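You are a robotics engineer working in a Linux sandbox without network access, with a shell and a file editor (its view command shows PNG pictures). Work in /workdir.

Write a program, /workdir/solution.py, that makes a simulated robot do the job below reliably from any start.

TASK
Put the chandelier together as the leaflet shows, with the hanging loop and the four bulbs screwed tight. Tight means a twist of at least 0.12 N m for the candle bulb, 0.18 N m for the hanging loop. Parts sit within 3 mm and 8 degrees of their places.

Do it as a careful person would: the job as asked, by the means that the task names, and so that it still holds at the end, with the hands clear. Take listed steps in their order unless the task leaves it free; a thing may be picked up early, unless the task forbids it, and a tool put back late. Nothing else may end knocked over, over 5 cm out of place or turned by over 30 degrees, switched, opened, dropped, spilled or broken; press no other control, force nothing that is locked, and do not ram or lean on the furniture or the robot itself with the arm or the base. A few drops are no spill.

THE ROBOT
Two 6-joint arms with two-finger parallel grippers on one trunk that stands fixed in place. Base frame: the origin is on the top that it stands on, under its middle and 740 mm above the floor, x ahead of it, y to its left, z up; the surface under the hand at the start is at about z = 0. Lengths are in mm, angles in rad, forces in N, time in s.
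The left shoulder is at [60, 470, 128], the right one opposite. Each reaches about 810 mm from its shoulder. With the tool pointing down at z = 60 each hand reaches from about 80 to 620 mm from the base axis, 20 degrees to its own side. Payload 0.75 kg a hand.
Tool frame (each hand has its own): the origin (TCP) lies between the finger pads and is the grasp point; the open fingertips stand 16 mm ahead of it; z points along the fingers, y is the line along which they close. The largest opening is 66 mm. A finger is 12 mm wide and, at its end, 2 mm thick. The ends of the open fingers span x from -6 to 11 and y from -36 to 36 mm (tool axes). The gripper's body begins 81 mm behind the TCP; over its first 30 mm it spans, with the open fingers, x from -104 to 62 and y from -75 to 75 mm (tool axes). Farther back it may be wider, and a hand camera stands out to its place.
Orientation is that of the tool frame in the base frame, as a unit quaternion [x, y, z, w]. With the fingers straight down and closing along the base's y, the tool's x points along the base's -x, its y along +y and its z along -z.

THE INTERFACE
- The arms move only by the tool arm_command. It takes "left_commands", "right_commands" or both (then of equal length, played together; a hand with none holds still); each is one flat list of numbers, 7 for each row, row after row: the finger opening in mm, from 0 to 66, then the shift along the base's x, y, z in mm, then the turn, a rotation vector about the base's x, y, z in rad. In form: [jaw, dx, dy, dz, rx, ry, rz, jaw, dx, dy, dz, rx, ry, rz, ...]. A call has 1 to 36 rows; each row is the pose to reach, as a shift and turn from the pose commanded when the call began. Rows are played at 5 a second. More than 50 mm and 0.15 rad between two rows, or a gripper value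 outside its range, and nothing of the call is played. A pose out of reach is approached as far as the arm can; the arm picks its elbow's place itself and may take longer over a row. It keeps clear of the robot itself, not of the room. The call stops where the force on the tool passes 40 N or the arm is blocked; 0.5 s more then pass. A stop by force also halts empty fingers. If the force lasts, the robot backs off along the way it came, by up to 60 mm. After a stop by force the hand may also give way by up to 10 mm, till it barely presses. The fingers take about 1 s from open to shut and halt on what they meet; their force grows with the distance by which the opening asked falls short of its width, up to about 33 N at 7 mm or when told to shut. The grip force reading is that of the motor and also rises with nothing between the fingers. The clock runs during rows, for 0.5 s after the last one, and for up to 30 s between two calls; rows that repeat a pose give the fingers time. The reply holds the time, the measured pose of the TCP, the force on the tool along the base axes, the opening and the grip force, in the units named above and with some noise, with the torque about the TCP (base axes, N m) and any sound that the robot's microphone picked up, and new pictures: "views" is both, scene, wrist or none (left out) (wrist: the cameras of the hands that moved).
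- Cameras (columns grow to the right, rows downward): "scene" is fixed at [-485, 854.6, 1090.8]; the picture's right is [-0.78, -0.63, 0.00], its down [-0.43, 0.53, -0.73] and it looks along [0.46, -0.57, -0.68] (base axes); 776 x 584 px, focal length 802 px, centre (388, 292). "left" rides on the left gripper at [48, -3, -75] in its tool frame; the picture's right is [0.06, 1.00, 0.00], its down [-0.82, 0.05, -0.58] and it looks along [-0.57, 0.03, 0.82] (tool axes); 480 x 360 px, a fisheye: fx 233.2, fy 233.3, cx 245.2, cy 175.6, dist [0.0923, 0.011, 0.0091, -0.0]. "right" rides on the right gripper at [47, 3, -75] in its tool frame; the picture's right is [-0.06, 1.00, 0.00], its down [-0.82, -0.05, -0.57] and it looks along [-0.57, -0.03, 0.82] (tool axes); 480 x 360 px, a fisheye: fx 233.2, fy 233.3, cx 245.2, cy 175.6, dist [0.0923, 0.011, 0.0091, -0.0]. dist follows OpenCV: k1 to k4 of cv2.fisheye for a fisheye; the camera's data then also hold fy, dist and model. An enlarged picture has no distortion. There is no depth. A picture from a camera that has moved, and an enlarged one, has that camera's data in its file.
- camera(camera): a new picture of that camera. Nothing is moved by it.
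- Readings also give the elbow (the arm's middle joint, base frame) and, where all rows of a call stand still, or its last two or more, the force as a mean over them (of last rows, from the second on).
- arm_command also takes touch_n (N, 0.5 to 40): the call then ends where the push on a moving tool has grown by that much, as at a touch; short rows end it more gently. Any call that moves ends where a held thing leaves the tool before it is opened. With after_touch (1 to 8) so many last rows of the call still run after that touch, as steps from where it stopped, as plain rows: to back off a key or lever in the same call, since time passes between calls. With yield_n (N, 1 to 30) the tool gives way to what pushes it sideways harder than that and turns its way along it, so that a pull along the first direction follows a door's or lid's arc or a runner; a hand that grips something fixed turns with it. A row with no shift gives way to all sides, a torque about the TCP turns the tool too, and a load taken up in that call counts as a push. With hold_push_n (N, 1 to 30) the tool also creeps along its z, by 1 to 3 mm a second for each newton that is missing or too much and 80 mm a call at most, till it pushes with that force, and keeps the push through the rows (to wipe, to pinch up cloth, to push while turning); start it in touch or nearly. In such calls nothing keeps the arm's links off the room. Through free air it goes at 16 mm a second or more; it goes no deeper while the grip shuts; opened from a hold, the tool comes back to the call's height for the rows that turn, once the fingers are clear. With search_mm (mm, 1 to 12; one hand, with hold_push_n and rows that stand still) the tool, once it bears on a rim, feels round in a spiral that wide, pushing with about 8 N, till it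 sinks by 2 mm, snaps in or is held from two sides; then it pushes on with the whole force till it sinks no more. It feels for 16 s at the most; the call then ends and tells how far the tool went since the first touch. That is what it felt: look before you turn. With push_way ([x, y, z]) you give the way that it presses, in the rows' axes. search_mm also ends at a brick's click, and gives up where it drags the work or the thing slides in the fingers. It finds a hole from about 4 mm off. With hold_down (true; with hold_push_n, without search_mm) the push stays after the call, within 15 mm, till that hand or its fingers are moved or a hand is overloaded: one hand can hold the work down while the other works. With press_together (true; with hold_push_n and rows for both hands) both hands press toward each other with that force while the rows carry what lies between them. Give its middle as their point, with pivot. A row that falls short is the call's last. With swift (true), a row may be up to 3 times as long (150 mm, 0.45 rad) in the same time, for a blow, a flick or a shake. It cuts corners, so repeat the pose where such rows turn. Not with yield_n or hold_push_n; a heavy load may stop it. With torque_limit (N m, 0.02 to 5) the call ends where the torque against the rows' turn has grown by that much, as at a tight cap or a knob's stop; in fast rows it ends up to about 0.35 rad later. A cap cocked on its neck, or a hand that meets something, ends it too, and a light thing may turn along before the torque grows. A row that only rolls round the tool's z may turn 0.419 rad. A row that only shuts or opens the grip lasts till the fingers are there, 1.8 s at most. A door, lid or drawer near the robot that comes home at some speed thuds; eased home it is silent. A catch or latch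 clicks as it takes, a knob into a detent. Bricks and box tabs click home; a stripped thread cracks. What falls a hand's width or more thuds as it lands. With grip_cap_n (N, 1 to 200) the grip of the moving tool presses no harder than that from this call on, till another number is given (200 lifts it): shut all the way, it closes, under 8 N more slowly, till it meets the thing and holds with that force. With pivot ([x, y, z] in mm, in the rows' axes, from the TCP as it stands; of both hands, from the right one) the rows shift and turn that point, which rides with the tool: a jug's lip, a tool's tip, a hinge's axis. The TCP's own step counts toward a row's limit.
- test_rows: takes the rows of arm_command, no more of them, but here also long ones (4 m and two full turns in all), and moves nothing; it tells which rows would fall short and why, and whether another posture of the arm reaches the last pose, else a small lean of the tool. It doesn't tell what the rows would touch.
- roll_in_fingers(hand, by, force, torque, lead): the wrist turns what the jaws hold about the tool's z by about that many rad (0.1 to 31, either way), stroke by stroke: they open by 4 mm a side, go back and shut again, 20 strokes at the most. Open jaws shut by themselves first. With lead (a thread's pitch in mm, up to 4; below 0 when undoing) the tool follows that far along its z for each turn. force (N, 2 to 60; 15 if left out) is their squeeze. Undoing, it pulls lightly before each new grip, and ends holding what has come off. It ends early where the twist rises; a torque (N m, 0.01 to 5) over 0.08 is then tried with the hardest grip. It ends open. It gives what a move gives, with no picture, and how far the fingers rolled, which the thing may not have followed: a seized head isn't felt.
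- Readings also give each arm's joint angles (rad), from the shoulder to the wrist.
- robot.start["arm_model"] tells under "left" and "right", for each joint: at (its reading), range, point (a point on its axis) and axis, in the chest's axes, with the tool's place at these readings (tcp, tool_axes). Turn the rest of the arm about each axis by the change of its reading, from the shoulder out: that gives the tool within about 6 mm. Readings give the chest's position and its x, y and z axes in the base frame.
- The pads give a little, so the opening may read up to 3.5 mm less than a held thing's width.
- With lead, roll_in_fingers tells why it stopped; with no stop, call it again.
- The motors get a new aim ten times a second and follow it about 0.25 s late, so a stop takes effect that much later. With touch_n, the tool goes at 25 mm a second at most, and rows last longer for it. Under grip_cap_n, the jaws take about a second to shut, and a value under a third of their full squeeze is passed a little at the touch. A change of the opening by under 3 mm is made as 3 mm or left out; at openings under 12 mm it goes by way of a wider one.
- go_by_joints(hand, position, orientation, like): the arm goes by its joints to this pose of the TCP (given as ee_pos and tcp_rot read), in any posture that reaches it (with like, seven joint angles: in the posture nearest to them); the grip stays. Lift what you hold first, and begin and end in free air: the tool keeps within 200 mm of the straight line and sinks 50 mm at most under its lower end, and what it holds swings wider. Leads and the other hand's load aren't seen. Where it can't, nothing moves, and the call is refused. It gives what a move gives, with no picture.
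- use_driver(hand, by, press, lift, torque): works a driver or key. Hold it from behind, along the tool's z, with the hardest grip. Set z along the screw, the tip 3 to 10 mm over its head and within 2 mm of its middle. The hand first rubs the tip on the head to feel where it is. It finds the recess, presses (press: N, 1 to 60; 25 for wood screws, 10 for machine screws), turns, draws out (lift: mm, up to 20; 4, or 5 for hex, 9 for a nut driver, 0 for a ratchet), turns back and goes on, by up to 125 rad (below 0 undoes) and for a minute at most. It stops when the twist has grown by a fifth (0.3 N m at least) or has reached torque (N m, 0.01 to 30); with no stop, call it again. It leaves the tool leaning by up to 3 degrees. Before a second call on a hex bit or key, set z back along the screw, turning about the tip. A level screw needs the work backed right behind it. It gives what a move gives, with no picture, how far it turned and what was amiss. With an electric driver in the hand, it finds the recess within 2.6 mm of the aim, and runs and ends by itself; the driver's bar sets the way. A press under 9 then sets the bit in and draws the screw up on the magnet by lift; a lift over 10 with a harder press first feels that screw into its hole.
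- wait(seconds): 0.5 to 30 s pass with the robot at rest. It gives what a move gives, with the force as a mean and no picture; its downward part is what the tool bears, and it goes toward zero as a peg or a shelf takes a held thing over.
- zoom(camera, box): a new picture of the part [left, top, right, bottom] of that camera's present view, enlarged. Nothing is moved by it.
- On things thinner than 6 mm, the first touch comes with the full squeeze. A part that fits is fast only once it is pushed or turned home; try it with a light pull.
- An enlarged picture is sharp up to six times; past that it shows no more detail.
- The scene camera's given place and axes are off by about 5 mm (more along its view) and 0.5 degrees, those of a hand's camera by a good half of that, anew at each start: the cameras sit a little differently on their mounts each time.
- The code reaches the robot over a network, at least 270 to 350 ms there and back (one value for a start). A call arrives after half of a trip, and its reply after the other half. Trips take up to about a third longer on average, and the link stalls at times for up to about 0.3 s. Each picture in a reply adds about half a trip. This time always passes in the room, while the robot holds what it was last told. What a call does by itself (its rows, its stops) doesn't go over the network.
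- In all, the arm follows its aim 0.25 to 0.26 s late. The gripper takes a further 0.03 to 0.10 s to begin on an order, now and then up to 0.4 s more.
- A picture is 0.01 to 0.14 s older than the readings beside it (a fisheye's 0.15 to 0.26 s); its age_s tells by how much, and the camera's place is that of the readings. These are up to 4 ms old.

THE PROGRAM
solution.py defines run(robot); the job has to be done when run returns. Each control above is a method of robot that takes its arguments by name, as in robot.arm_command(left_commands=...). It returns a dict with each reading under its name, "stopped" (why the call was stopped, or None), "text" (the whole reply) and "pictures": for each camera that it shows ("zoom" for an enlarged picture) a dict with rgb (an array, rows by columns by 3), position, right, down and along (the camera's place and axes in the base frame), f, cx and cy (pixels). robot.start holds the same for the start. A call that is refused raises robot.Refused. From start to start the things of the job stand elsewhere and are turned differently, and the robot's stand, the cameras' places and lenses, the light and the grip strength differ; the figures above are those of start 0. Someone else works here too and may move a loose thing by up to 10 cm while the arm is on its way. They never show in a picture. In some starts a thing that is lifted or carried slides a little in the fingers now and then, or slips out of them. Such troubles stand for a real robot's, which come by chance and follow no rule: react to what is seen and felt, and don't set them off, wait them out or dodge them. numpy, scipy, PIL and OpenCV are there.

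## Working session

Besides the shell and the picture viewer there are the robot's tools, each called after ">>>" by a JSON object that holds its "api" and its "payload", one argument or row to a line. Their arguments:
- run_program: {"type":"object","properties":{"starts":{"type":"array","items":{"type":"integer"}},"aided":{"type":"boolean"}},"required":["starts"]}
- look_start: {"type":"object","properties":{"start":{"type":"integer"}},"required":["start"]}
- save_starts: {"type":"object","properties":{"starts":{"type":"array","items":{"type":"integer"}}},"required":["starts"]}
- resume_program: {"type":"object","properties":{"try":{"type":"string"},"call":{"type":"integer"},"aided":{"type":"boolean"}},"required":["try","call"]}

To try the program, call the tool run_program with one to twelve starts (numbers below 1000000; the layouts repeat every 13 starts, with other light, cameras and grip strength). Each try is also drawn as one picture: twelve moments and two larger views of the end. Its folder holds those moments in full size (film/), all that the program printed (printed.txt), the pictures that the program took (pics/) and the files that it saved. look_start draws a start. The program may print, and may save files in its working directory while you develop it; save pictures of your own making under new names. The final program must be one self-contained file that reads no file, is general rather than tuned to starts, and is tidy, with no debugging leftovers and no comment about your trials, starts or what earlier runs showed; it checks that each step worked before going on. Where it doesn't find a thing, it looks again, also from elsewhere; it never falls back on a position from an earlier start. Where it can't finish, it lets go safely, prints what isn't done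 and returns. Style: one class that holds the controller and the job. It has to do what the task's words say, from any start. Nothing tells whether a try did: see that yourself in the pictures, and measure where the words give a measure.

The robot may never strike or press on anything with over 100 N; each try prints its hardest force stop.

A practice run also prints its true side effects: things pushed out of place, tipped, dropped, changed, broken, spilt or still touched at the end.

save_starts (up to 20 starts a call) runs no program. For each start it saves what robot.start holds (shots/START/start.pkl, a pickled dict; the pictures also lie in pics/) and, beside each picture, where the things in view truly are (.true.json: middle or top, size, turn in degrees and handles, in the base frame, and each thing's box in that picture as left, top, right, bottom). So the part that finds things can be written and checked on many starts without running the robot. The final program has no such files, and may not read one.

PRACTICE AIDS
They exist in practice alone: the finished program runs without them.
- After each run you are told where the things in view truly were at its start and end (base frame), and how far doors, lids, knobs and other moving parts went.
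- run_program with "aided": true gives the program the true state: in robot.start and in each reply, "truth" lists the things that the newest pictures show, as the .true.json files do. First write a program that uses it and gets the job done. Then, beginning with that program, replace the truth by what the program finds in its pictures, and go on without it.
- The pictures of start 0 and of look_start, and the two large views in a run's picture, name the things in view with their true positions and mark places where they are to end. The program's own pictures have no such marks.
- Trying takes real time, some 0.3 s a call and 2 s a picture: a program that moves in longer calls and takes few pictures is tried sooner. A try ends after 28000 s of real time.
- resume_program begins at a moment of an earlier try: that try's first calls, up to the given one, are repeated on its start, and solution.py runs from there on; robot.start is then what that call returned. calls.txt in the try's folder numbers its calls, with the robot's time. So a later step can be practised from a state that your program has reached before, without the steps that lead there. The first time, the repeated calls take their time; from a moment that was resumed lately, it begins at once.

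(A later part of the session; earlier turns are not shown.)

View /workdir/tmp/a.png

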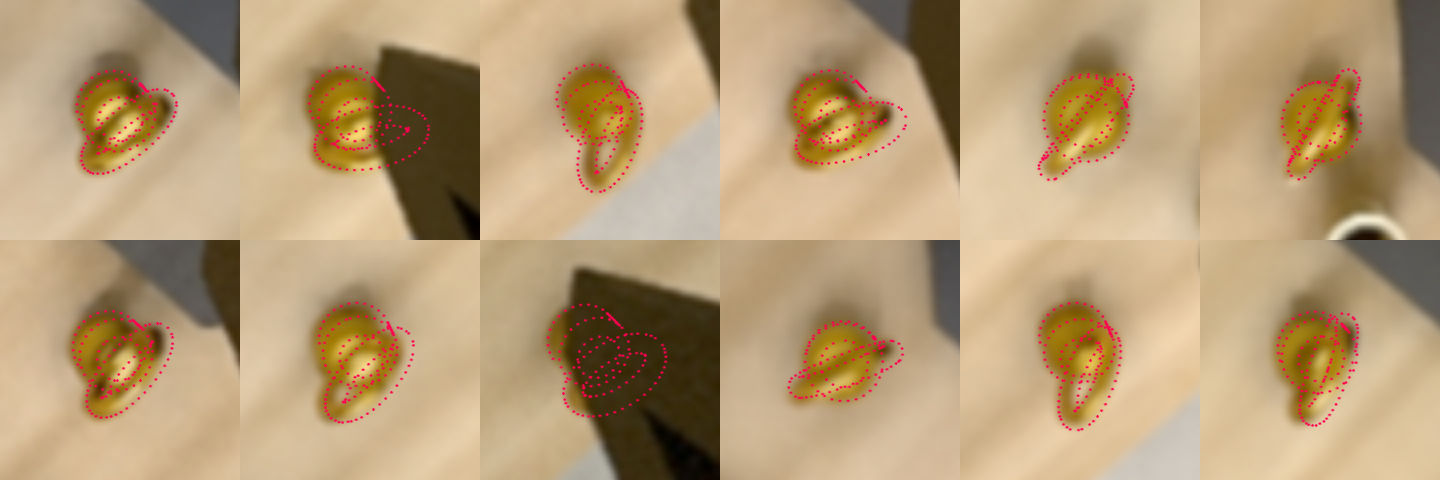

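```bash
cd /workdir && ls && cat build.sh && wc -l src/* && cat src/p1*.py src/p2*.py
```

```text
__pycache__
build.sh
calls.py
core.py
devlog.py
devrun.py
devx.py
dv.py
e1.py
fit.py
mont.py
old
ov.py
pics
plot.py
pr.sh
rd.py
replay.py
runs
shots
solution.py
src
start0
sub.py
tmp
viz.py
#!/bin/bash
cd /workdir; cat src/p[0-9]_*.py > core.py
  107 src/p1_geometry.py
  144 src/p2_shapes.py
  253 src/p3_pictures.py
   30 src/p4_const.py
  223 src/p5_estimate.py
  209 src/p6_motion.py
  102 src/p7_survey.py
  146 src/p8_handle.py
 1214 total
"""Puts the chandelier together with two arms and their hand cameras.

Every picture is matched against models of the parts. One Kalman filter turns the matches into the
places of the parts, their places in the fingers, and the errors of the joints and camera mounts.
Poses are 4 x 4 matrices in the base frame; lengths are in mm and angles in rad.
"""
from types import SimpleNamespace as Record

import cv2
import numpy as np
from scipy.linalg import block_diag
from scipy.ndimage import maximum_filter1d
from scipy.spatial.transform import Rotation

UP = np.array([0.0, 0.0, 1.0])


# ---------------------------------------------------------------- Poses

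def turn(vector):
    return Rotation.from_rotvec(vector).as_matrix()


def turn_vector(matrix):
    return Rotation.from_matrix(matrix).as_rotvec()


def unit(vectors):
    return vectors / np.linalg.norm(vectors, axis=-1, keepdims=True)


def pose(position=(0, 0, 0), axes=np.eye(3)):
    matrix = np.eye(4)
    matrix[:3, :3], matrix[:3, 3] = axes, position
    return matrix


def inverse(matrix):
    return pose(-matrix[:3, 3] @ matrix[:3, :3], matrix[:3, :3].T)


def apply(matrix, points):
    return np.asarray(points) @ matrix[:3, :3].T + matrix[:3, 3]


def raised(matrix, height):
    return pose(height * UP) @ matrix


def drawn_back(tool, height):
    """The tool drawn back along its fingers till it has risen by this height."""
    return tool @ pose(height / tool[2, 2] * UP)


def nudged(matrix, twist):
    """The pose shifted by twist[:3] and turned about its own origin by twist[3:]."""
    return pose(matrix[:3, 3] + twist[:3], turn(twist[3:]) @ matrix[:3, :3])


def difference(a, b):
    """The twist that takes pose b to pose a."""
    return np.r_[a[:3, 3] - b[:3, 3], turn_vector(a[:3, :3] @ b[:3, :3].T)]


def line(start, goal, step, swing=0.1):
    """Evenly spaced poses from start to goal, the start left out."""
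    twist = difference(goal, start)
    count = int(max(np.linalg.norm(twist[:3]) / step, np.linalg.norm(twist[3:]) / swing)) + 1
    return [nudged(start, twist * (k + 1) / count) for k in range(count)]


def carry(lever):
    """Maps the twist of a point to that of another point on the same body, 'lever' away."""
    matrix = np.eye(6)
    matrix[:3, 3:] = np.cross(np.eye(3), lever).T
    return matrix


def hand_axes(heading, lean):
    """Tool axes with the camera facing 'heading' and the fingers leaning that way from straight down."""
    return turn(heading * UP) @ turn([0, -lean, 0]) @ np.diag([-1.0, 1.0, -1.0])


def forward(arm, joints):
    """The tool's pose at these joint angles, its Jacobian and a point on each joint's axis."""
    link, axes, points = np.eye(4), [], []
    for point, axis, rotation in zip(arm.points, arm.axes, turn(arm.axes * (joints - arm.at)[:, None])):
        axes.append(link[:3, :3] @ axis)
        points.append(apply(link, point))
        link = link @ pose(point - rotation @ point, rotation)
    tool, axes, points = link @ arm.home, np.array(axes), np.array(points)
    return tool, np.vstack([np.cross(axes, tool[:3, 3] - points).T, axes.T]), points


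def solve(arm, tool, joints):
    """The joint angles for this pose of the tool, in the posture nearest to the given ones."""
    weights = np.array([1, 1, 1, 200, 200, 200])
    for _ in range(40):
        reached, jacobian, _ = forward(arm, joints)
        miss, jacobian = weights * difference(tool, reached), weights[:, None] * jacobian
        if np.linalg.norm(miss) < 0.01:
            break
        step = np.linalg.solve(jacobian.T @ jacobian + 4 * np.eye(6), jacobian.T @ miss)
        joints = joints + step * min(1, 0.4 / np.abs(step).max())
    return joints


# ---------------------------------------------------------------- Shapes

def turned(material, section, place=np.eye(4)):
    """A piece that is round about its z. The section is a loop of (radius, height, sharp edge)."""
    section = np.array(section, float)
    corners, sharp = section[:, :2], section[:, 2] > 0
    sides = np.roll(corners, -1, axis=0) - corners
    normals = unit(sides[:, ::-1] * [1, -1])
    before = np.roll(normals, 1, axis=0)
    outward = (before + normals) / (1 + (before * normals).sum(1, keepdims=True))
    middle = (corners[:, 1].min() + corners[:, 1].max()) / 2
    around = np.arange(8) * np.pi / 4
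    rims = [(corners[:, 0].max() * np.cos(a), corners[:, 0].max() * np.sin(a), z)
            for a in around for z in (corners[:, 1].min(), corners[:, 1].max())]
    return Record(material=material, place=place, rims=np.array(rims), corners=corners, sharp=sharp, sides=sides, normals=normals,
                  core=corners - 0.15 * outward * np.where(corners[:, :1] > 0, 1, [0, 1]), middle=middle * UP,
                  size=np.linalg.norm(corners - [0, middle], axis=1).max())


def hides(piece, points, eye):
    """Which of the points the piece hides from the eye, all in the piece's own axes."""
    way = eye - points
    (r, z), (dr, dz) = piece.core.T, (np.roll(piece.core, -1, axis=0) - piece.core).T
    dz = np.where(np.abs(dz) < 1e-3, 1e-3, dz)
    rise = np.where(np.abs(way[:, 2:]) < 1e-2, 1e-2, way[:, 2:])
    slant = way[:, :2] / rise
    level = points[:, None, :2] + slant[:, None] * (z - points[:, 2:])[..., None]
    drift = slant[:, None] * dz[:, None]
    a = (drift ** 2).sum(-1) - dr ** 2 + 1e-12
    b = (level * drift).sum(-1) - r * dr
    square = b ** 2 - a * ((level ** 2).sum(-1) - r ** 2)
    hidden = np.zeros(len(points), bool)
    for sign in (-1, 1):
        share = (sign * np.sqrt(np.maximum(square, 0)) - b) / a
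        ahead = (z + share * dz - points[:, 2:]) / rise
        hidden |= ((square > 0) & (share >= 0) & (share <= 1) & (ahead > 0) & (ahead < 1)).any(1)
    return hidden


def outline(piece, eye, spacing):
    """The edges that the eye sees, in the piece's own axes: points, their outward normals square
    to the line of sight, and whether the background lies beyond them."""
    distance, heading = np.hypot(eye[0], eye[1]), np.arctan2(eye[1], eye[0])
    lean = distance * piece.normals[:, 0]
    offset = (piece.normals * (piece.corners - [0, eye[2]])).sum(1)
    rows = []
    for i, (r, z) in enumerate(piece.corners):
        if r > 0:
            count = int(np.clip(2 * np.pi * r / spacing, 12, 120))
            angle = (np.arange(count) + 0.5) * 2 * np.pi / count
            faces = [lean[k] * np.cos(angle) > offset[k] for k in (i - 1, i)]
            convex = piece.sides[i - 1] @ piece.normals[i] > 0
            angle = angle[(faces[0] != faces[1]) & convex | faces[0] & faces[1] & piece.sharp[i]]
            rim = [r, z, *(piece.normals[i - 1] + piece.normals[i]), 0, 1, 0]
            rows += [[a, *rim] for a in angle]
        if lean[i] > abs(offset[i]):
            count = int(np.linalg.norm(piece.sides[i]) / spacing + 0.5)
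            angle, flank = np.arccos(offset[i] / lean[i]), [*piece.normals[i], piece.sides[i, 0], 0, piece.sides[i, 1]]
            rows += [[a, *(piece.corners[i] + (k + 0.5) / count * piece.sides[i]), *flank]
                     for k in range(count) for a in (-angle, angle)]
    angle, r, z, out_r, out_z, way_r, way_around, way_z = np.reshape(rows, (-1, 8)).T[..., None]
    radial = np.hstack([np.cos(angle + heading), np.sin(angle + heading), 0 * angle])
    points = r * radial + z * UP
    normals = unit(np.cross(points - eye, way_r * radial + way_around * np.cross(UP, radial) + way_z * UP))
    normals *= np.where((normals * (out_r * radial + out_z * UP)).sum(1, keepdims=True) < 0, -1, 1)
    seen = ~hides(piece, points, eye)
    points, normals = points[seen], normals[seen]
    return points, normals, ~hides(piece, eye + 3 * (points + 0.6 * normals - eye), eye)


POSTS = [pose((88.39 * x, 88.39 * y, 0)) for x, y in ((1, 1), (-1, 1), (-1, -1), (1, -1))]
SHOULDER, POST_TOP, ROD_TOP = 42.0, 113.0, 150.7
HUB = turned("brass", [(0, 0, 0), (27, 0, 0), (33.3, 10, 1), (33.3, 25.5, 1), (19, 36, 0), (20, 36, 1),
                       (20, SHOULDER, 1), (0, SHOULDER, 0)])
POST = [(0, SHOULDER, 0), (9.5, SHOULDER, 1), (9.5, POST_TOP - 1, 0), (8.5, POST_TOP, 0), (7.2, POST_TOP, 0),
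        (6.2, POST_TOP - 1, 1), (6.2, POST_TOP - 15, 0), (0, POST_TOP - 15, 0)]
FLANGE = [(0, SHOULDER - 3, 0), (16, SHOULDER - 3, 1), (16, SHOULDER, 1), (0, SHOULDER, 0)]
RING = [(16 + 3.45 * np.cos(a), 3.45 * np.sin(a), 0) for a in np.arange(12) * np.pi / 6]
PIECES = {
    "frame": [HUB, *[turned("black", POST, place) for place in POSTS],
              *[turned("brass", FLANGE, place) for place in POSTS],
              turned(None, [(0, SHOULDER, 0), (5, SHOULDER, 0), (5, 138, 0), (0, 138, 0)]),
              turned("brass", [(0, 138, 0), (5, 138, 1), (5, ROD_TOP - 1.5, 1), (3.9, ROD_TOP, 1), (0, ROD_TOP, 0)])],
    "vase": [turned("teal", [(5.5, 0, 0), (18, 0, 0), (24.3, 8, 0), (27.2, 16, 0), (27.1, 26, 0), (24.4, 38, 0),
                             (18.7, 52, 0), (13, 68, 1), (6.5, 68, 1), (5.5, 67, 1)])],
    "bead": [turned("brown", [(5.5, 0, 0), (11, 0, 0), (15.9, 5, 0), (17.3, 11, 0), (17.3, 17, 0), (15.9, 23, 0),
                              (11, 28, 1), (6.6, 28, 1), (5.5, 26.9, 1)])],
    "loop": [turned("brass", [(0, 0, 0), (13.4, 0, 1), (13.4, 15, 1), (8, 20, 1), (0, 20, 0)]),
             turned("brass", RING, pose((0, 0, 36), turn([np.pi / 2, 0, 0])))],
    "dish": [turned("brass", [(10.2, 0, 0), (21.5, 0, 1), (29, 7.5, 1), (29, 17, 1), (27.8, 17, 0), (27.8, 8.5, 1),
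                              (21, 2.3, 1), (10.2, 2.3, 0)])],
    "collar": [turned("black", [(10.1, 0, 0), (15, 0, 0), (16.2, 2.3, 0), (16.2, 13.7, 0), (15, 16, 1), (11, 16, 1),
                                (10.1, 15.1, 1)])],
    "sleeve": [turned("cream", [(10.6, 0, 0), (13, 0, 1), (13, 50, 1), (10.6, 50, 1)])],
    "bulb": [turned("white", [(0, 13.5, 0), (8.8, 13.5, 1), (10.6, 21.4, 0), (14.9, 31.4, 0), (16.8, 36.4, 0),
                              (17.5, 43.4, 0), (16.3, 59.4, 0), (10.8, 73.4, 0), (4.6, 86.3, 0), (2.5, 88, 0), (0, 88, 0)]),
             turned("white", [(0, 0, 0), (3, 0, 0), (5.65, 2.5, 0), (5.65, 13.5, 0), (0, 13.5, 0)])],
}
COUNTS = {"bulb": 4, "vase": 1, "dish": 4, "loop": 1, "bead": 1, "collar": 4, "sleeve": 4}
IN_RACK = 6.0

# How each kind is held: its width, the height on it that is gripped, where that lies in the tool's axes,
# the force, and how far above its seat it is let go.
GRIPS = {
    "vase": Record(width=54.4, height=23, point=(2, 0, 10), force=25, drop=1),
    "bead": Record(width=34.6, height=14, point=(2, 0, 7), force=25, drop=1),
    "loop": Record(width=26.8, height=10, point=(0.5, 0, 10.5), force=30, drop=-1),
    "dish": Record(width=58.0, height=12, point=(2, 0, 7.5), force=22, drop=1),
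    "collar": Record(width=32.4, height=10, point=(2, 0, 9.5), force=25, drop=7),
    "sleeve": Record(width=26.0, height=34, point=(2, 0, 4), force=15, drop=1),
    "bulb": Record(width=35.0, height=45, point=(0.5, 0, 4), force=22, drop=-1),
    "post": Record(width=19.0, height=90, point=(2, 0, 4), force=20, drop=0),
}

# The threads: the height of the part when it is screwed home, the pitch, and the twist to stop at in N m.
THREADS = {"loop": Record(home=138.0, pitch=1.5, twist=0.27), "bulb": Record(home=98.0, pitch=2.54, twist=0.17)}

# The leaflet's steps: the kind of part, the rod or post, the height where it enters, the height where it rests.
STEPS = ([(kind, np.eye(4), ROD_TOP, rest) for kind, rest in (("vase", 42), ("bead", 110), ("loop", 145.7))]
         + [(kind, post, POST_TOP, rest) for kind, rest in (("dish", 42), ("collar", 44.3), ("sleeve", 60.3), ("bulb", 106))
            for post in POSTS])
LEAFLET = Record(width=420.0, length=297.0, slope=np.radians(50))

# A cone around a finger, from its tip backward, for when the other hand's camera sees it.
FINGER_CONE = turned(None, [(0, 0, 0), (6, 0, 0), (26, 76, 0), (0, 76, 0)])

# The outline of a finger as its camera sees it, in the tool's axes, with y counted from its face.
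FINGER = np.array([(12.8, 18, -14), (7.2, 3.2, 16), (7.2, 0, 16), (-2.25, 0, 16), (-21.1, 5.4, -34)])


def finger_outline(side, opening):
    return (FINGER + [0, opening / 2, 0]) * [1, side, 1]


def behind_fingers(points, eye, opening):
    """Which of the points a finger hides from the eye, all in the tool's axes."""
    rays, hidden = unit(points - eye), np.zeros(len(points), bool)
    for side in (-1, 1):
        corners = finger_outline(side, opening) - eye
        borders = side * unit(np.cross(corners[[1, 3, 4]], corners[[0, 2, 3]]))
        hidden |= (rays @ borders.T > -0.012).all(1) & (side * points[:, 1] > opening / 2 - 3)
    return hidden
```

```bash
cd /workdir && cat src/p3*.py
```

```text
# ---------------------------------------------------------------- Pictures

CELL = 2.0
TABLE = np.mgrid[-90:520:CELL, -600:600:CELL, 0:1][..., 0].transpose(1, 2, 0)


def above(value, limit, width):
    """A soft threshold that goes from 0 to 1 within 'width' on either side of the limit."""
    return np.clip(0.5 + (value - limit) / (2 * width), 0, 1)


def lens(data):
    """The lens of a picture, with the camera's pose as the robot reads it."""
    axes = Rotation.from_matrix(np.column_stack([data["right"], data["down"], data["along"]])).as_matrix()
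    return Record(pose=pose(data["position"], axes), size=np.array(data["rgb"].shape[1::-1]),
                  focal=np.array([data["f"], data.get("fy", data["f"])], float),
                  centre=np.array([data["cx"], data["cy"]]) - 0.5,
                  bend=np.r_[data["dist"][::-1], 1] if data.get("model") == "fisheye" else None)


def project(picture, points):
    local = (np.asarray(points, float) - picture.pose[:3, 3]) @ picture.pose[:3, :3]
    if picture.bend is None:
        return local[..., :2] / np.maximum(local[..., 2:], 1e-3) * picture.focal + picture.centre
    off = np.maximum(np.linalg.norm(local[..., :2], axis=-1, keepdims=True), 1e-9)
    angle = np.arctan2(off, local[..., 2:])
    bent = angle * np.polyval(picture.bend, np.minimum(angle, 1.4) ** 2)
    return local[..., :2] / off * bent * picture.focal + picture.centre


def ground(picture, pixels, height=0.0):
    """Where the rays of these pixels meet a level plane."""
    flat = (np.asarray(pixels, float) - picture.centre) / picture.focal
    if picture.bend is not None:
        bent = angle = np.maximum(np.linalg.norm(flat, axis=-1, keepdims=True), 1e-9)
        for _ in range(8):
            angle = bent / np.polyval(picture.bend, angle ** 2)
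        flat = flat / bent * np.tan(angle)
    rays = np.concatenate([flat, np.ones_like(flat[..., :1])], -1) @ picture.pose[:3, :3].T
    return picture.pose[:3, 3] + rays * (height - picture.pose[2, 3]) / np.minimum(rays[..., 2:], -1e-3)


def inside(picture, pixels, margin=4):
    return ((pixels >= margin) & (pixels <= picture.size - 1 - margin)).all(-1)


def sample(image, pixels):
    flat = np.asarray(pixels, np.float32).reshape(-1, 2)
    block = np.resize(flat, (len(flat) // 1024 + 1, 1024, 2))
    values = cv2.remap(image, block, None, cv2.INTER_LINEAR, borderMode=cv2.BORDER_REPLICATE)
    return values.reshape(-1, *image.shape[2:])[:len(flat)].reshape(*pixels.shape[:-1], *image.shape[2:])


def sort_colours(picture, rgb, wood):
    """Gives the picture a map of each material. Colours are taken relative to the table's wood,
    which is looked for near the colour it had before; that colour is returned."""
    rgb = np.asarray(rgb, np.float32)
    picture.tones = np.sqrt(cv2.GaussianBlur(rgb, (0, 0), 0.7) + 8) * 16
    across, down = (cv2.Sobel(picture.tones, cv2.CV_32F, *order, scale=1 / 8) for order in ((1, 0), (0, 1)))
    slopes = (across + 1j * down) ** 2
    picture.grain = slopes.sum(2) / (np.abs(slopes).sum(2) + 25)
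    logs = np.log(cv2.GaussianBlur(rgb, (0, 0), 0.9) + 12)
    colour = np.dstack([logs[..., 0] - logs[..., 1], logs[..., 1] - logs[..., 2], logs[..., 1]])
    grid = np.mgrid[2:picture.size[0]:6, 2:picture.size[1]:6].reshape(2, -1).T
    x, y, _ = ground(picture, grid).T
    samples = colour[grid[:, 1], grid[:, 0]][(x > -60) & (x < 480) & (np.abs(y) < 560)]
    wood, widths = (np.array([0.19, 0.33, 5.0]), (0.12, 0.07, 0.04)) if wood is None else (wood, (0.06, 0.04))
    for width in widths:
        alike = (np.abs(samples - wood) < [width, 2 * width, 0.7]).all(1)
        if alike.sum() > 200:
            wood = np.median(samples[alike], axis=0)
    red, yellow, light = np.moveaxis(colour - wood.astype(np.float32), -1, 0)
    pure_red, pure_yellow = red + 0.11 * light, yellow + 0.35 * light
    lit, pale = above(light, -1.15, 0.2), above(-pure_red, 0.04, 0.02) * above(red, -0.24, 0.04)
    picture.materials = {
        "black": above(-light, 0.95, 0.3) * above(-yellow, -0.8, 0.2),
        "brass": above(pure_yellow, 0.3, 0.18) * lit * above(0.06 * yellow - red, -0.17, 0.04),
        "cream": pale * lit * above(pure_yellow, -0.15, 0.05),
        "white": pale * above(light, -0.5, 0.2) * above(-pure_yellow, 0.09, 0.04),
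        "teal": above(-red, 0.17, 0.08) * above(yellow - 0.3 * red, -0.36, 0.06) * above(-light, -0.05, 0.15),
        "brown": (above(pure_red - 0.04 * yellow, 0.07, 0.03) * above(light, -1.45, 0.2)
                  * above(-pure_yellow, -0.65, 0.2)),
    }
    return wood


def edge_points(picture, material, points, normals, outer):
    """Edge points with their pixels, their normals in the picture, and their 'gain': how many
    pixels each moves along that normal for a millimetre along each base axis."""
    pixels = project(picture, points)
    slopes = np.stack([project(picture, points + 0.05 * axis) - pixels for axis in np.eye(3)], 1) / 0.05
    across = np.linalg.solve(slopes.transpose(0, 2, 1) @ slopes + 1e-9 * np.eye(2),
                             slopes.transpose(0, 2, 1) @ normals[..., None])[..., 0]
    scale = 1 / np.maximum(np.linalg.norm(across, axis=1, keepdims=True), 1e-9)
    return Record(material=material, points=points, pixels=pixels, normals=across * scale,
                  gains=normals * scale, outer=outer)


def piece_edges(picture, piece, place, hidden=None, spacing=2.5):
    """The edges of a piece at this place. Those for which hidden(points) holds are left out."""
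    eye = apply(inverse(place), picture.pose[:3, 3])
    spacing *= np.linalg.norm(eye - piece.middle) / picture.focal[0]
    points, normals, outer = outline(piece, eye, spacing)
    points, normals = apply(place, points), normals @ place[:3, :3].T
    seen = np.ones(len(points), bool) if hidden is None else inside(picture, project(picture, points)) & ~hidden(points)
    edges = edge_points(picture, piece.material, points[seen], normals[seen], outer[seen])
    edges.in_view = (seen & outer).sum() / max(outer.sum(), 1)
    return edges


def finger_edges(picture, tool, side, opening):
    corners, points, normals = apply(tool, finger_outline(side, opening)), [], []
    for start, count in ((0, 14), (2, 6), (3, 14)):
        way = corners[start + 1] - corners[start]
        points.append(corners[start] + (np.arange(count)[:, None] + 0.8) / (count + 0.6) * way)
        normals.append(side * unit(np.cross(points[-1] - picture.pose[:3, 3], way)))
    points, normals = np.vstack(points), np.vstack(normals)
    seen = inside(picture, project(picture, points))
    return edge_points(picture, "black", points[seen], normals[seen], np.ones(seen.sum(), bool))


def across_edges(image, edges, reach):
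    """The image along each edge's normal, pixel by pixel, smoothed along the edge."""
    line = edges.pixels[:, None] + np.arange(-reach, reach + 1)[:, None] * edges.normals[:, None]
    aside = edges.normals[:, None, ::-1] * [1.2, -1.2]
    return sum(sample(image, line + k * aside) for k in (-1, 0, 1)) / 3


def measure(picture, edges, reach):
    """Looks for the edges up to 'reach' pixels from where they are expected. Gives the share of the
    outline that was found, and the normal equations for a twist about the edges' middle."""
    span, rows = int(reach * 1.42) + 4, np.arange(len(edges.pixels))
    tones = across_edges(picture.tones, edges, span + 1)
    slope = np.linalg.norm(tones[:, 2:] - tones[:, :-2], axis=-1) / 2
    material = across_edges(picture.materials[edges.material], edges, span + 3)
    within, beyond = np.maximum(material[:, 1:-5], material[:, 2:-4]), (material[:, 5:-1] + material[:, 6:]) / 2
    deeper = maximum_filter1d(material, 7, axis=1, origin=3)[:, 2:-4]
    likeness = np.where(edges.outer[:, None], np.clip(np.maximum(within, 0.6 * deeper) - beyond, 0, 1),
                        0.6 * np.maximum(within, beyond))
    evidence = slope / (slope + 4) * (0.2 + 0.8 * likeness)

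    steps = np.arange(-reach, reach + 0.1, 0.5 if reach < 4 else 1)
    shifts = np.stack(np.meshgrid(steps, steps), -1).reshape(-1, 2)
    part, whole = np.modf(shifts @ edges.normals.T + span)
    scores = (evidence[rows, whole.astype(int)] * (1 - part) + evidence[rows, whole.astype(int) + 1] * part).mean(1)
    shift = shifts[np.argmax(scores * (1 - 0.15 * (shifts ** 2).sum(1) / reach ** 2))]

    before, here, after = slope[:, :-2], slope[:, 1:-1], slope[:, 2:]
    offsets = np.arange(1 - span, span) + np.clip((after - before) / np.maximum(4 * here - 2 * (before + after), 1e-6),
                                                  -0.5, 0.5)
    merit = np.where((here > before) & (here >= after), evidence[:, 1:-1], 0)
    merit = merit * np.exp(-0.35 * (offsets - (edges.normals @ shift)[:, None]) ** 2)
    offsets, merit = offsets[rows, merit.argmax(1)], merit.max(1)
    trust = np.clip((merit - 0.08) / 0.4, 0, 1) * np.where(edges.outer, 1, 0.4)
    for _ in range(3):
        weights = trust / (1 + ((offsets - edges.normals @ shift) / 0.7) ** 2)
        weighted = edges.normals.T * weights
        shift = np.linalg.solve(weighted @ edges.normals + 0.1 * np.eye(2), weighted @ offsets + 0.1 * shift)
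    found = (np.abs(offsets - edges.normals @ shift) < 1.2) & (merit > 0.25)

    # All edges of a piece share errors: of its model, and of how far its colour bleeds outward.
    middle = edges.points.mean(0)
    pixel = np.linalg.norm(middle - picture.pose[:3, 3]) / picture.focal[0]
    shared = np.diag(np.r_[[0.05 + 0.12 * pixel] * 3, [0.012] * 3, 0.25 + 0.08 / pixel] ** 2)
    design = np.column_stack([edges.gains, np.cross(edges.points - middle, edges.gains), edges.outer])
    weighted = design.T * weights / 0.5 ** 2
    discount = np.linalg.inv(np.eye(7) + weighted @ design @ shared)
    return Record(share=np.average(found, weights=1 + edges.outer), middle=middle, shift=shift,
                  matrix=(discount @ weighted @ design)[:6, :6], vector=(discount @ weighted @ offsets)[:6])


def presence(picture, piece, stance, tile=60):
    """For each pixel, how well colour and edges fit the piece with its middle there, standing in
    this stance. It is NaN where the picture cannot tell."""
    layers = picture.materials[piece.material], picture.grain.real, picture.grain.imag
    middle, scores = apply(stance, piece.middle), np.full(picture.size[::-1], np.nan, np.float32)
    for left, top in np.mgrid[:picture.size[0]:tile, :picture.size[1]:tile].reshape(2, -1).T:
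        pixel = np.array([left, top]) + tile // 2
        spot = ground(picture, pixel, middle[2])
        distance = np.linalg.norm(spot - picture.pose[:3, 3])
        if not 2.5 * piece.size < distance < 2.5 * picture.focal[0]:
            continue
        half = int(1.5 * piece.size * picture.focal[0] / distance) + 10
        first, last = np.maximum([top - half, left - half], 0), np.array([top, left]) + tile + half
        window = np.s_[first[0]:last[0], first[1]:last[1]]
        scores[top:top + tile, left:left + tile] = 0
        if (layers[0][window] > 0.4).sum() < 12:
            continue
        edges = piece_edges(picture, piece, pose(spot - middle) @ stance, spacing=1.5)
        kernels = np.zeros((3, 2 * half + 1, 2 * half + 1), np.float32)
        depth = max(1.5, 1.5 * picture.focal[0] / distance)
        weights = np.where(edges.outer, 1, 0.6)
        grain = (edges.normals @ [1, 1j]) ** 2 * weights / weights.sum()
        inward = edges.outer / edges.outer.sum()
        for layer, offset, values in ((0, -depth, inward), (0, depth, -inward), (1, 0, grain.real), (2, 0, grain.imag)):
            cells = np.round(edges.pixels - pixel + offset * edges.normals).clip(-half, half).astype(int) + half
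            np.add.at(kernels[layer], (cells[:, 1], cells[:, 0]), values)
        colour, *sides = (cv2.filter2D(layer[window], -1, kernel, borderType=cv2.BORDER_CONSTANT)
                          for layer, kernel in zip(layers, kernels))
        patch = np.maximum(sum(sides), 0) * (0.3 + np.maximum(colour, 0))
        scores[top:top + tile, left:left + tile] = patch[top - first[0]:, left - first[1]:][:tile, :tile]
    return scores


def on_table(picture, image, height):
    """The image's values for the points at this height above the table; NaN where they are out of sight."""
    points, to_tool = TABLE + height * UP, picture.mount @ inverse(picture.pose)
    pixels = project(picture, points)
    hidden = behind_fingers(apply(to_tool, points.reshape(-1, 3)), picture.mount[:3, 3], picture.opening)
    return np.where(inside(picture, pixels, 12) & ~hidden.reshape(TABLE.shape[:2]), sample(image, pixels), np.nan)


def fused(maps):
    """The mean of maps of the table, held down where few of them have a value."""
    total = sum(cv2.dilate(np.nan_to_num(scores), np.ones((3, 3))) * np.isfinite(scores) for scores in maps)
    return total / (np.isfinite(maps).sum(0) + 0.7)


def best_pose(headings, scores_for):
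    """The best score on the maps of the table that scores_for(heading) gives, and the pose there."""
    best = (0, None)
    for heading in headings:
        scores = scores_for(heading)
        if scores.max() > best[0]:
            best = scores.max(), pose(TABLE.reshape(-1, 3)[scores.argmax()], turn(heading * UP))
    return best


def find_frame(picture):
    """The score and pose of the frame that best explains the picture's hub and posts."""
    maps = [np.nan_to_num(on_table(picture, presence(picture, piece, np.eye(4)), piece.middle[2]))
            for piece in PIECES["frame"][:2]]
    hub, post = [(scores + 2 * cv2.dilate(scores, np.ones((7, 7)))) / 3 for scores in maps]

    def scores_for(heading):
        shifts = [np.round(-turn(heading * UP)[:2] @ place[:3, 3] / CELL).astype(int) for place in POSTS]
        return (2 * hub + sum(np.roll(post, shift, axis=(0, 1)) for shift in shifts)) / 6

    return best_pose(np.radians(np.arange(-45, 45, 2)), scores_for)


def find_leaflet(pictures):
    """The score and pose of the middle of the leaflet's foot, with x pointing away from the reader."""
    white = fused([on_table(picture, picture.materials["white"], 0) for picture in pictures]).astype(np.float32)
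    cells = np.mgrid[-130:131, -130:131].transpose(1, 2, 0) * CELL

    def scores_for(heading):
        behind, aside = np.moveaxis(cells @ turn(heading * UP)[:2, :2], -1, 0)
        depth = np.minimum(behind, LEAFLET.width / 2 - np.abs(aside))
        kernel = np.sign(depth) * (np.abs(depth) < 15) * (behind < 60)
        return cv2.filter2D(white, -1, kernel / (kernel > 0).sum(), borderType=cv2.BORDER_CONSTANT)

    return best_pose(np.radians(np.arange(-40, 41, 2)), scores_for)
```

```bash
cd /workdir && cat src/p4*.py src/p5*.py
```

```text
# ---------------------------------------------------------------- The robot

OPEN = 66.0
REACH = 580.0
HEADINGS = np.radians(np.arange(0, 360, 10))
WANDER = 0.002
SLACK = np.array([5.0, 8.0, 7.0, 1.5, 1.5, 3.0]) / 1000
SCATTER = np.array([2.5, 4.0, 3.5, 2.0, 2.0, 2.5]) / 1000
LEANS = (0.0, 0.15, 0.3, 0.4, 0.5, 0.6, -0.2, -0.35, -0.5)

# Views of the frame (distance, swing, lean) and of an arm's half of the table (x, y, swing, lean).
FRAME_VIEWS = [(400, 0, 0.3), (330, 0.8, 0.25), (300, -0.7, 0.1), (360, -0.3, 0.4), (340, 0.4, 0.1), (430, 0.3, 0.45)]
TABLE_VIEWS = [(90, 220, -0.9, -0.1), (130, 330, -1.2, -0.3), (330, 420, -0.2, -0.1), (290, 300, 0, -0.1),
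               (300, 200, 0.9, 0.15)]

# Balls (x, y, z, radius) that fill the hand, in the tool's axes; a finger's y counts from its face.
FINGER_BALLS = np.array([(0, 1.5, 13.5, 2.5), (5, 1.5, 13.5, 2.5), (-3, 3.5, 3, 4), (7, 3.5, 3, 4), (-6, 6, -10, 6),
                         (9, 6, -10, 6), (-9, 10, -30, 10), (12, 10, -30, 10), (-13, 14, -57, 15), (16, 14, -57, 15)])
HAND_BALLS = np.array([*[(x, y, -97, 17) for x in (-15, 15) for y in (-60, -30, 0, 30, 60)], (47, 0, -88, 17),
                       (-80, 0, -108, 28), (-50, 0, -120, 25), (0, 0, -130, 38), (0, 0, -170, 35), (0, 0, -200, 35)])

# Upright cylinders (x, y, radius, bottom, top) around the robot's leaning mast, and (radius, top) of an arm's foot.
MAST = [(0, 0, 47, -50, 60), (-8, 0, 40, 60, 140), (-35, 0, 28, 140, 230), (-65, 0, 28, 230, 330), (-95, 0, 28, 330, 430)]
FOOT = [(100, 22), (62, 160)]


class Setback(Exception):
    """A step did not work."""


class Assembler:
    """The controller and the job."""

    def __init__(self, robot):
        self.robot = robot
        self.spread = np.zeros((0, 0))
        self.bodies = []
        self.arms = [self.new_arm(name) for name in ("left", "right")]
        self.frame = self.new_body("frame")
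        self.parts = [self.new_body(kind) for kind, count in COUNTS.items() for _ in range(count)]
        self.fixtures = MAST + [(*arm.points[1, :2], radius, -50, top) for arm in self.arms for radius, top in FOOT]
        self.leaflet = None
        self.read(robot.start)

    def other(self, arm):
        return self.arms[arm is self.arms[0]]

    # ------------------------------------------------------------ What is known, and how well

    def new_slot(self, deviations):
        slot = slice(len(self.spread), len(self.spread) + len(deviations))
        self.spread = np.pad(self.spread, (0, len(deviations)))
        self.spread[slot, slot] = np.diag(np.square(deviations))
        return slot

    def new_body(self, kind, parent=None, place=None, deviations=(0,) * 6):
        """A rigid thing. Its pose is relative to its parent, and None while it is not found."""
        self.bodies.append(Record(kind=kind, parent=parent, pose=place, slot=self.new_slot(deviations),
                                  seen=0, in_view=0))
        return self.bodies[-1]

    def new_arm(self, name):
        """An arm. Its errors are six lasting joint offsets, six passing ones, and its foot's shift."""
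        start, used = self.robot.start, [0, 1, 3, 4, 5, 6]
        model, chest = start["arm_model"][name], np.array(start["chest position"])
        arm = Record(kind="hand", name=name, used=used, at=np.array(model["at"])[used],
                     limits=np.array(model["range"])[used], points=np.array(model["point"])[used] + chest,
                     axes=unit(np.array(model["axis"])[used]),
                     home=pose(model["tcp"] + chest, Rotation.from_matrix(np.transpose(model["tool_axes"])).as_matrix()),
                     errors=np.zeros(15), slot=self.new_slot([0.035] * 6 + [WANDER] * 6 + [3] * 3),
                     order=OPEN, load=None, wood=None, slack=SLACK.copy(), lag=np.r_[np.zeros(12), 0.02, 0.02],
                     lag_spread=np.diag(np.r_[3, 3, 6, [0.015] * 3, 2 * SCATTER, 0.01, 0.01] ** 2))
        arm.aim, arm.joints, arm.joints_seen = arm.home, arm.at, arm.at
        self.learn_lag(arm, arm.at)
        arm.lens = lens(start["pictures"][name])
        arm.mount = inverse(arm.home) @ arm.lens.pose
        arm.camera = self.new_body("camera", arm, arm.mount, [3] * 3 + [0.006] * 3)
        return arm

    def read(self, reply):
        for arm in self.arms:
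            joints = np.array(reply[arm.name + "_joint angles"])[arm.used]
            tool, jacobian, _ = forward(arm, joints)
            lever = jacobian[:3]
            arm.joints = joints + lever.T @ np.linalg.solve(lever @ lever.T + 300 ** 2 * np.eye(3),
                                                            reply[arm.name + "_ee_pos"] - tool[:3, 3])
            arm.opening = reply[arm.name + "_gripper_width"]
        return reply

    def locate(self, body):
        """A body's pose in the base frame, and the twist that each entry of the state gives it."""
        change = np.zeros((6, len(self.spread)))
        if body is None:
            return np.eye(4), change
        if body.kind == "hand":
            tool, jacobian, _ = forward(body, body.joints + body.errors[:6] + body.errors[6:12])
            change[:, body.slot] = np.hstack([jacobian, jacobian, np.eye(6, 3)])
            return pose(body.errors[12:]) @ tool, change
        parent, parent_change = self.locate(body.parent)
        place = parent @ body.pose
        change[:, body.slot] = np.kron(np.eye(2), parent[:3, :3])
        return place, change + carry(place[:3, 3] - parent[:3, 3]) @ parent_change

    def where(self, body):
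        return self.locate(body)[0]

    def known(self):
        return [body for body in [self.frame, *self.parts] if body.pose is not None]

    def correct(self, step):
        for arm in self.arms:
            arm.errors = arm.errors + step[arm.slot]
        for body in self.bodies:
            if body.pose is not None:
                body.pose = nudged(body.pose, step[body.slot])

    def doubt(self, body, deviations):
        self.spread[body.slot, body.slot] += np.diag(np.square(deviations))

    def assume(self, body, parent, place, deviations):
        """Puts a body at a pose relative to a parent and forgets what was known of it."""
        body.parent, body.pose = parent, place
        self.spread[body.slot], self.spread[:, body.slot] = 0, 0
        self.doubt(body, deviations)

    def let_errors_wander(self, arm):
        """The passing errors of the joints fade as the arm moves, and new ones take their place."""
        moved, arm.joints_seen = np.abs(arm.joints - arm.joints_seen), arm.joints
        kept = np.exp(-moved.max() / 1.5) * (1 - 0.03 * np.minimum(moved / 0.002, 1))
        index = np.arange(6, 12) + arm.slot.start
        arm.errors[6:12] *= kept
        self.spread[index] *= kept[:, None]
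        self.spread[:, index] *= kept
        self.spread[index, index] += (1 - kept ** 2) * WANDER ** 2

    # ------------------------------------------------------------ Seeing

    def take_picture(self, arm, target=None, radius=None):
        """A picture from this hand; with a target, an enlarged one of that radius around it."""
        if target is None:
            data = self.robot.camera(camera=arm.name)["pictures"][arm.name]
        else:
            view = arm.lens
            view.pose = self.where(arm.camera)
            half = np.clip(radius * view.focal[0] / np.linalg.norm(target - view.pose[:3, 3]), 45, 175)
            middle = np.clip(project(view, target), half, view.size - half)
            data = self.robot.zoom(camera=arm.name, box=[int(v) for v in (*middle - half, *middle + half)])
            data = data["pictures"]["zoom"]
        picture = lens(data)
        arm.joints = solve(arm, picture.pose @ inverse(arm.mount), arm.joints)
        for hand in self.arms:
            self.let_errors_wander(hand)
        picture.arm, picture.joints, picture.opening, picture.maps = arm, arm.joints, arm.opening, {}
        picture.pose, picture.mount = self.where(arm.camera), arm.camera.pose
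        arm.wood = sort_colours(picture, data["rgb"], arm.wood)
        return picture

    def hidden(self, picture, pieces, own, points):
        """Which of the points are hidden by the fingers, or by a piece other than their own."""
        arm, eye = picture.arm, picture.pose[:3, 3]
        to_tool = arm.camera.pose @ inverse(picture.pose)
        hidden, rays = behind_fingers(apply(to_tool, points), apply(to_tool, eye), arm.opening), unit(points - eye)
        for entry in pieces:
            if entry is not own:
                near = ~hidden & (np.linalg.norm(np.cross(rays, entry.middle - eye), axis=1) < entry.piece.size)
                if near.any():
                    hidden[near] = hides(entry.piece, apply(entry.back, points[near]), apply(entry.back, eye))
        return hidden

    def pieces_in_view(self, picture):
        other, pieces = self.other(picture.arm), []
        fingers = [Record(**{**vars(FINGER_CONE), "place": pose((2.5, side * (other.opening / 2 + 2), 17),
                                                                turn([np.pi + 0.2 * side, 0, 0]))}) for side in (-1, 1)]
        for body in [*self.known(), other]:
            whole, change = self.locate(body)
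            for piece in PIECES.get(body.kind, fingers):
                place = whole @ piece.place
                middle = apply(place, piece.middle)
                depth = (middle - picture.pose[:3, 3]) @ picture.pose[:3, 2]
                if depth > 10 and inside(picture, project(picture, middle), -piece.size * picture.focal[0] / depth):
                    pieces.append(Record(body=body, piece=piece, place=place, back=inverse(place), middle=middle,
                                         origin=whole[:3, 3], change=change))
        return pieces

    def observe(self, picture, spread, reach):
        """Measures each piece that should be in the picture, as far around as its place is in doubt."""
        arm = picture.arm
        picture.pose, camera_change = self.locate(arm.camera)
        eye, pieces = picture.pose[:3, 3], self.pieces_in_view(picture)
        wanted = [(entry.body, entry.origin, entry.change,
                   piece_edges(picture, entry.piece, entry.place, lambda p: self.hidden(picture, pieces, entry, p)))
                  for entry in pieces if entry.piece.material]
        if arm.load is None:
            tool, change = self.locate(arm)
            wanted += [(arm, tool[:3, 3], change, finger_edges(picture, tool, side, arm.opening)) for side in (-1, 1)]
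        fits = []
        for body, origin, change, edges in wanted:
            if edges.outer.sum() >= 8:
                middle = edges.points.mean(0)
                link = carry(middle - origin) @ change - carry(middle - eye) @ camera_change
                doubt = np.sqrt(((edges.gains @ link[:3] @ spread @ link[:3].T) * edges.gains).sum(1).max())
                fit = measure(picture, edges, int(np.clip(3 * doubt + 1, 2, reach)))
                fit.body, fit.link, fit.edges = body, link, edges
                fits.append(fit)
        return fits

    def weigh(self, fits, moved):
        """The step of the state that best agrees with the fits, leaving odd ones aside, and the
        spread after it. 'moved' is how far the state has already gone for this picture."""
        step = np.zeros(len(moved))
        for tolerance in (600, 150, 40, 10):
            matrix, vector = np.zeros_like(self.spread), np.zeros(len(moved))
            for fit in fits:
                rest = fit.vector - fit.matrix @ fit.link @ step
                weight = 1.0
                if step.any():
                    weight = 1 / (1 + rest @ np.linalg.solve(fit.matrix + 1e-6 * np.eye(6), rest) / tolerance)
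                matrix += weight * fit.link.T @ fit.matrix @ fit.link
                vector += weight * fit.link.T @ fit.vector
            spread = np.linalg.solve(np.eye(len(moved)) + self.spread @ matrix, self.spread)
            step = spread @ (vector + matrix @ moved) - moved
        return step, (spread + spread.T) / 2

    def match(self, picture, guess=None, reach=24):
        """Corrects the state by a picture, and notes for each body how well it was seen.
        A guess (body, pose) tells where in the picture the search is to begin."""
        moved, spread = np.zeros(len(self.spread)), self.spread
        if guess:
            (place, change), (camera, camera_change) = self.locate(guess[0]), self.locate(picture.arm.camera)
            matrix = np.diag([1, 1, 0.1, 100, 100, 2000])
            fit = Record(matrix=matrix, vector=matrix @ difference(guess[1], place),
                         link=change - carry(place[:3, 3] - camera[:3, 3]) @ camera_change)
            moved = self.weigh([fit], moved)[0]
            self.correct(moved)
        for turn_number in range(7):
            fits = self.observe(picture, spread + self.spread * 0.1 ** turn_number, max(3, reach >> turn_number))
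            step, spread = self.weigh([fit for fit in fits if fit.share > 0.3], moved)
            self.correct(step)
            moved += step
            if turn_number and all(np.abs(fit.edges.gains @ fit.link[:3] @ step).max() < 0.5 for fit in fits):
                break
        self.spread, picture.pose = spread, self.where(picture.arm.camera)
        for body in self.known():
            own = [fit for fit in fits if fit.body is body]
            counts = np.array([fit.edges.outer.sum() for fit in own])
            body.seen = counts @ [fit.share * (np.abs(fit.shift).max() < 2.5) for fit in own] / max(counts.sum(), 1)
            body.in_view = max([fit.edges.in_view for fit in own], default=0)
        return fits

    def look(self, arm, target=None, radius=None):
        picture = self.take_picture(arm, target, radius)
        self.match(picture)
        return picture
```

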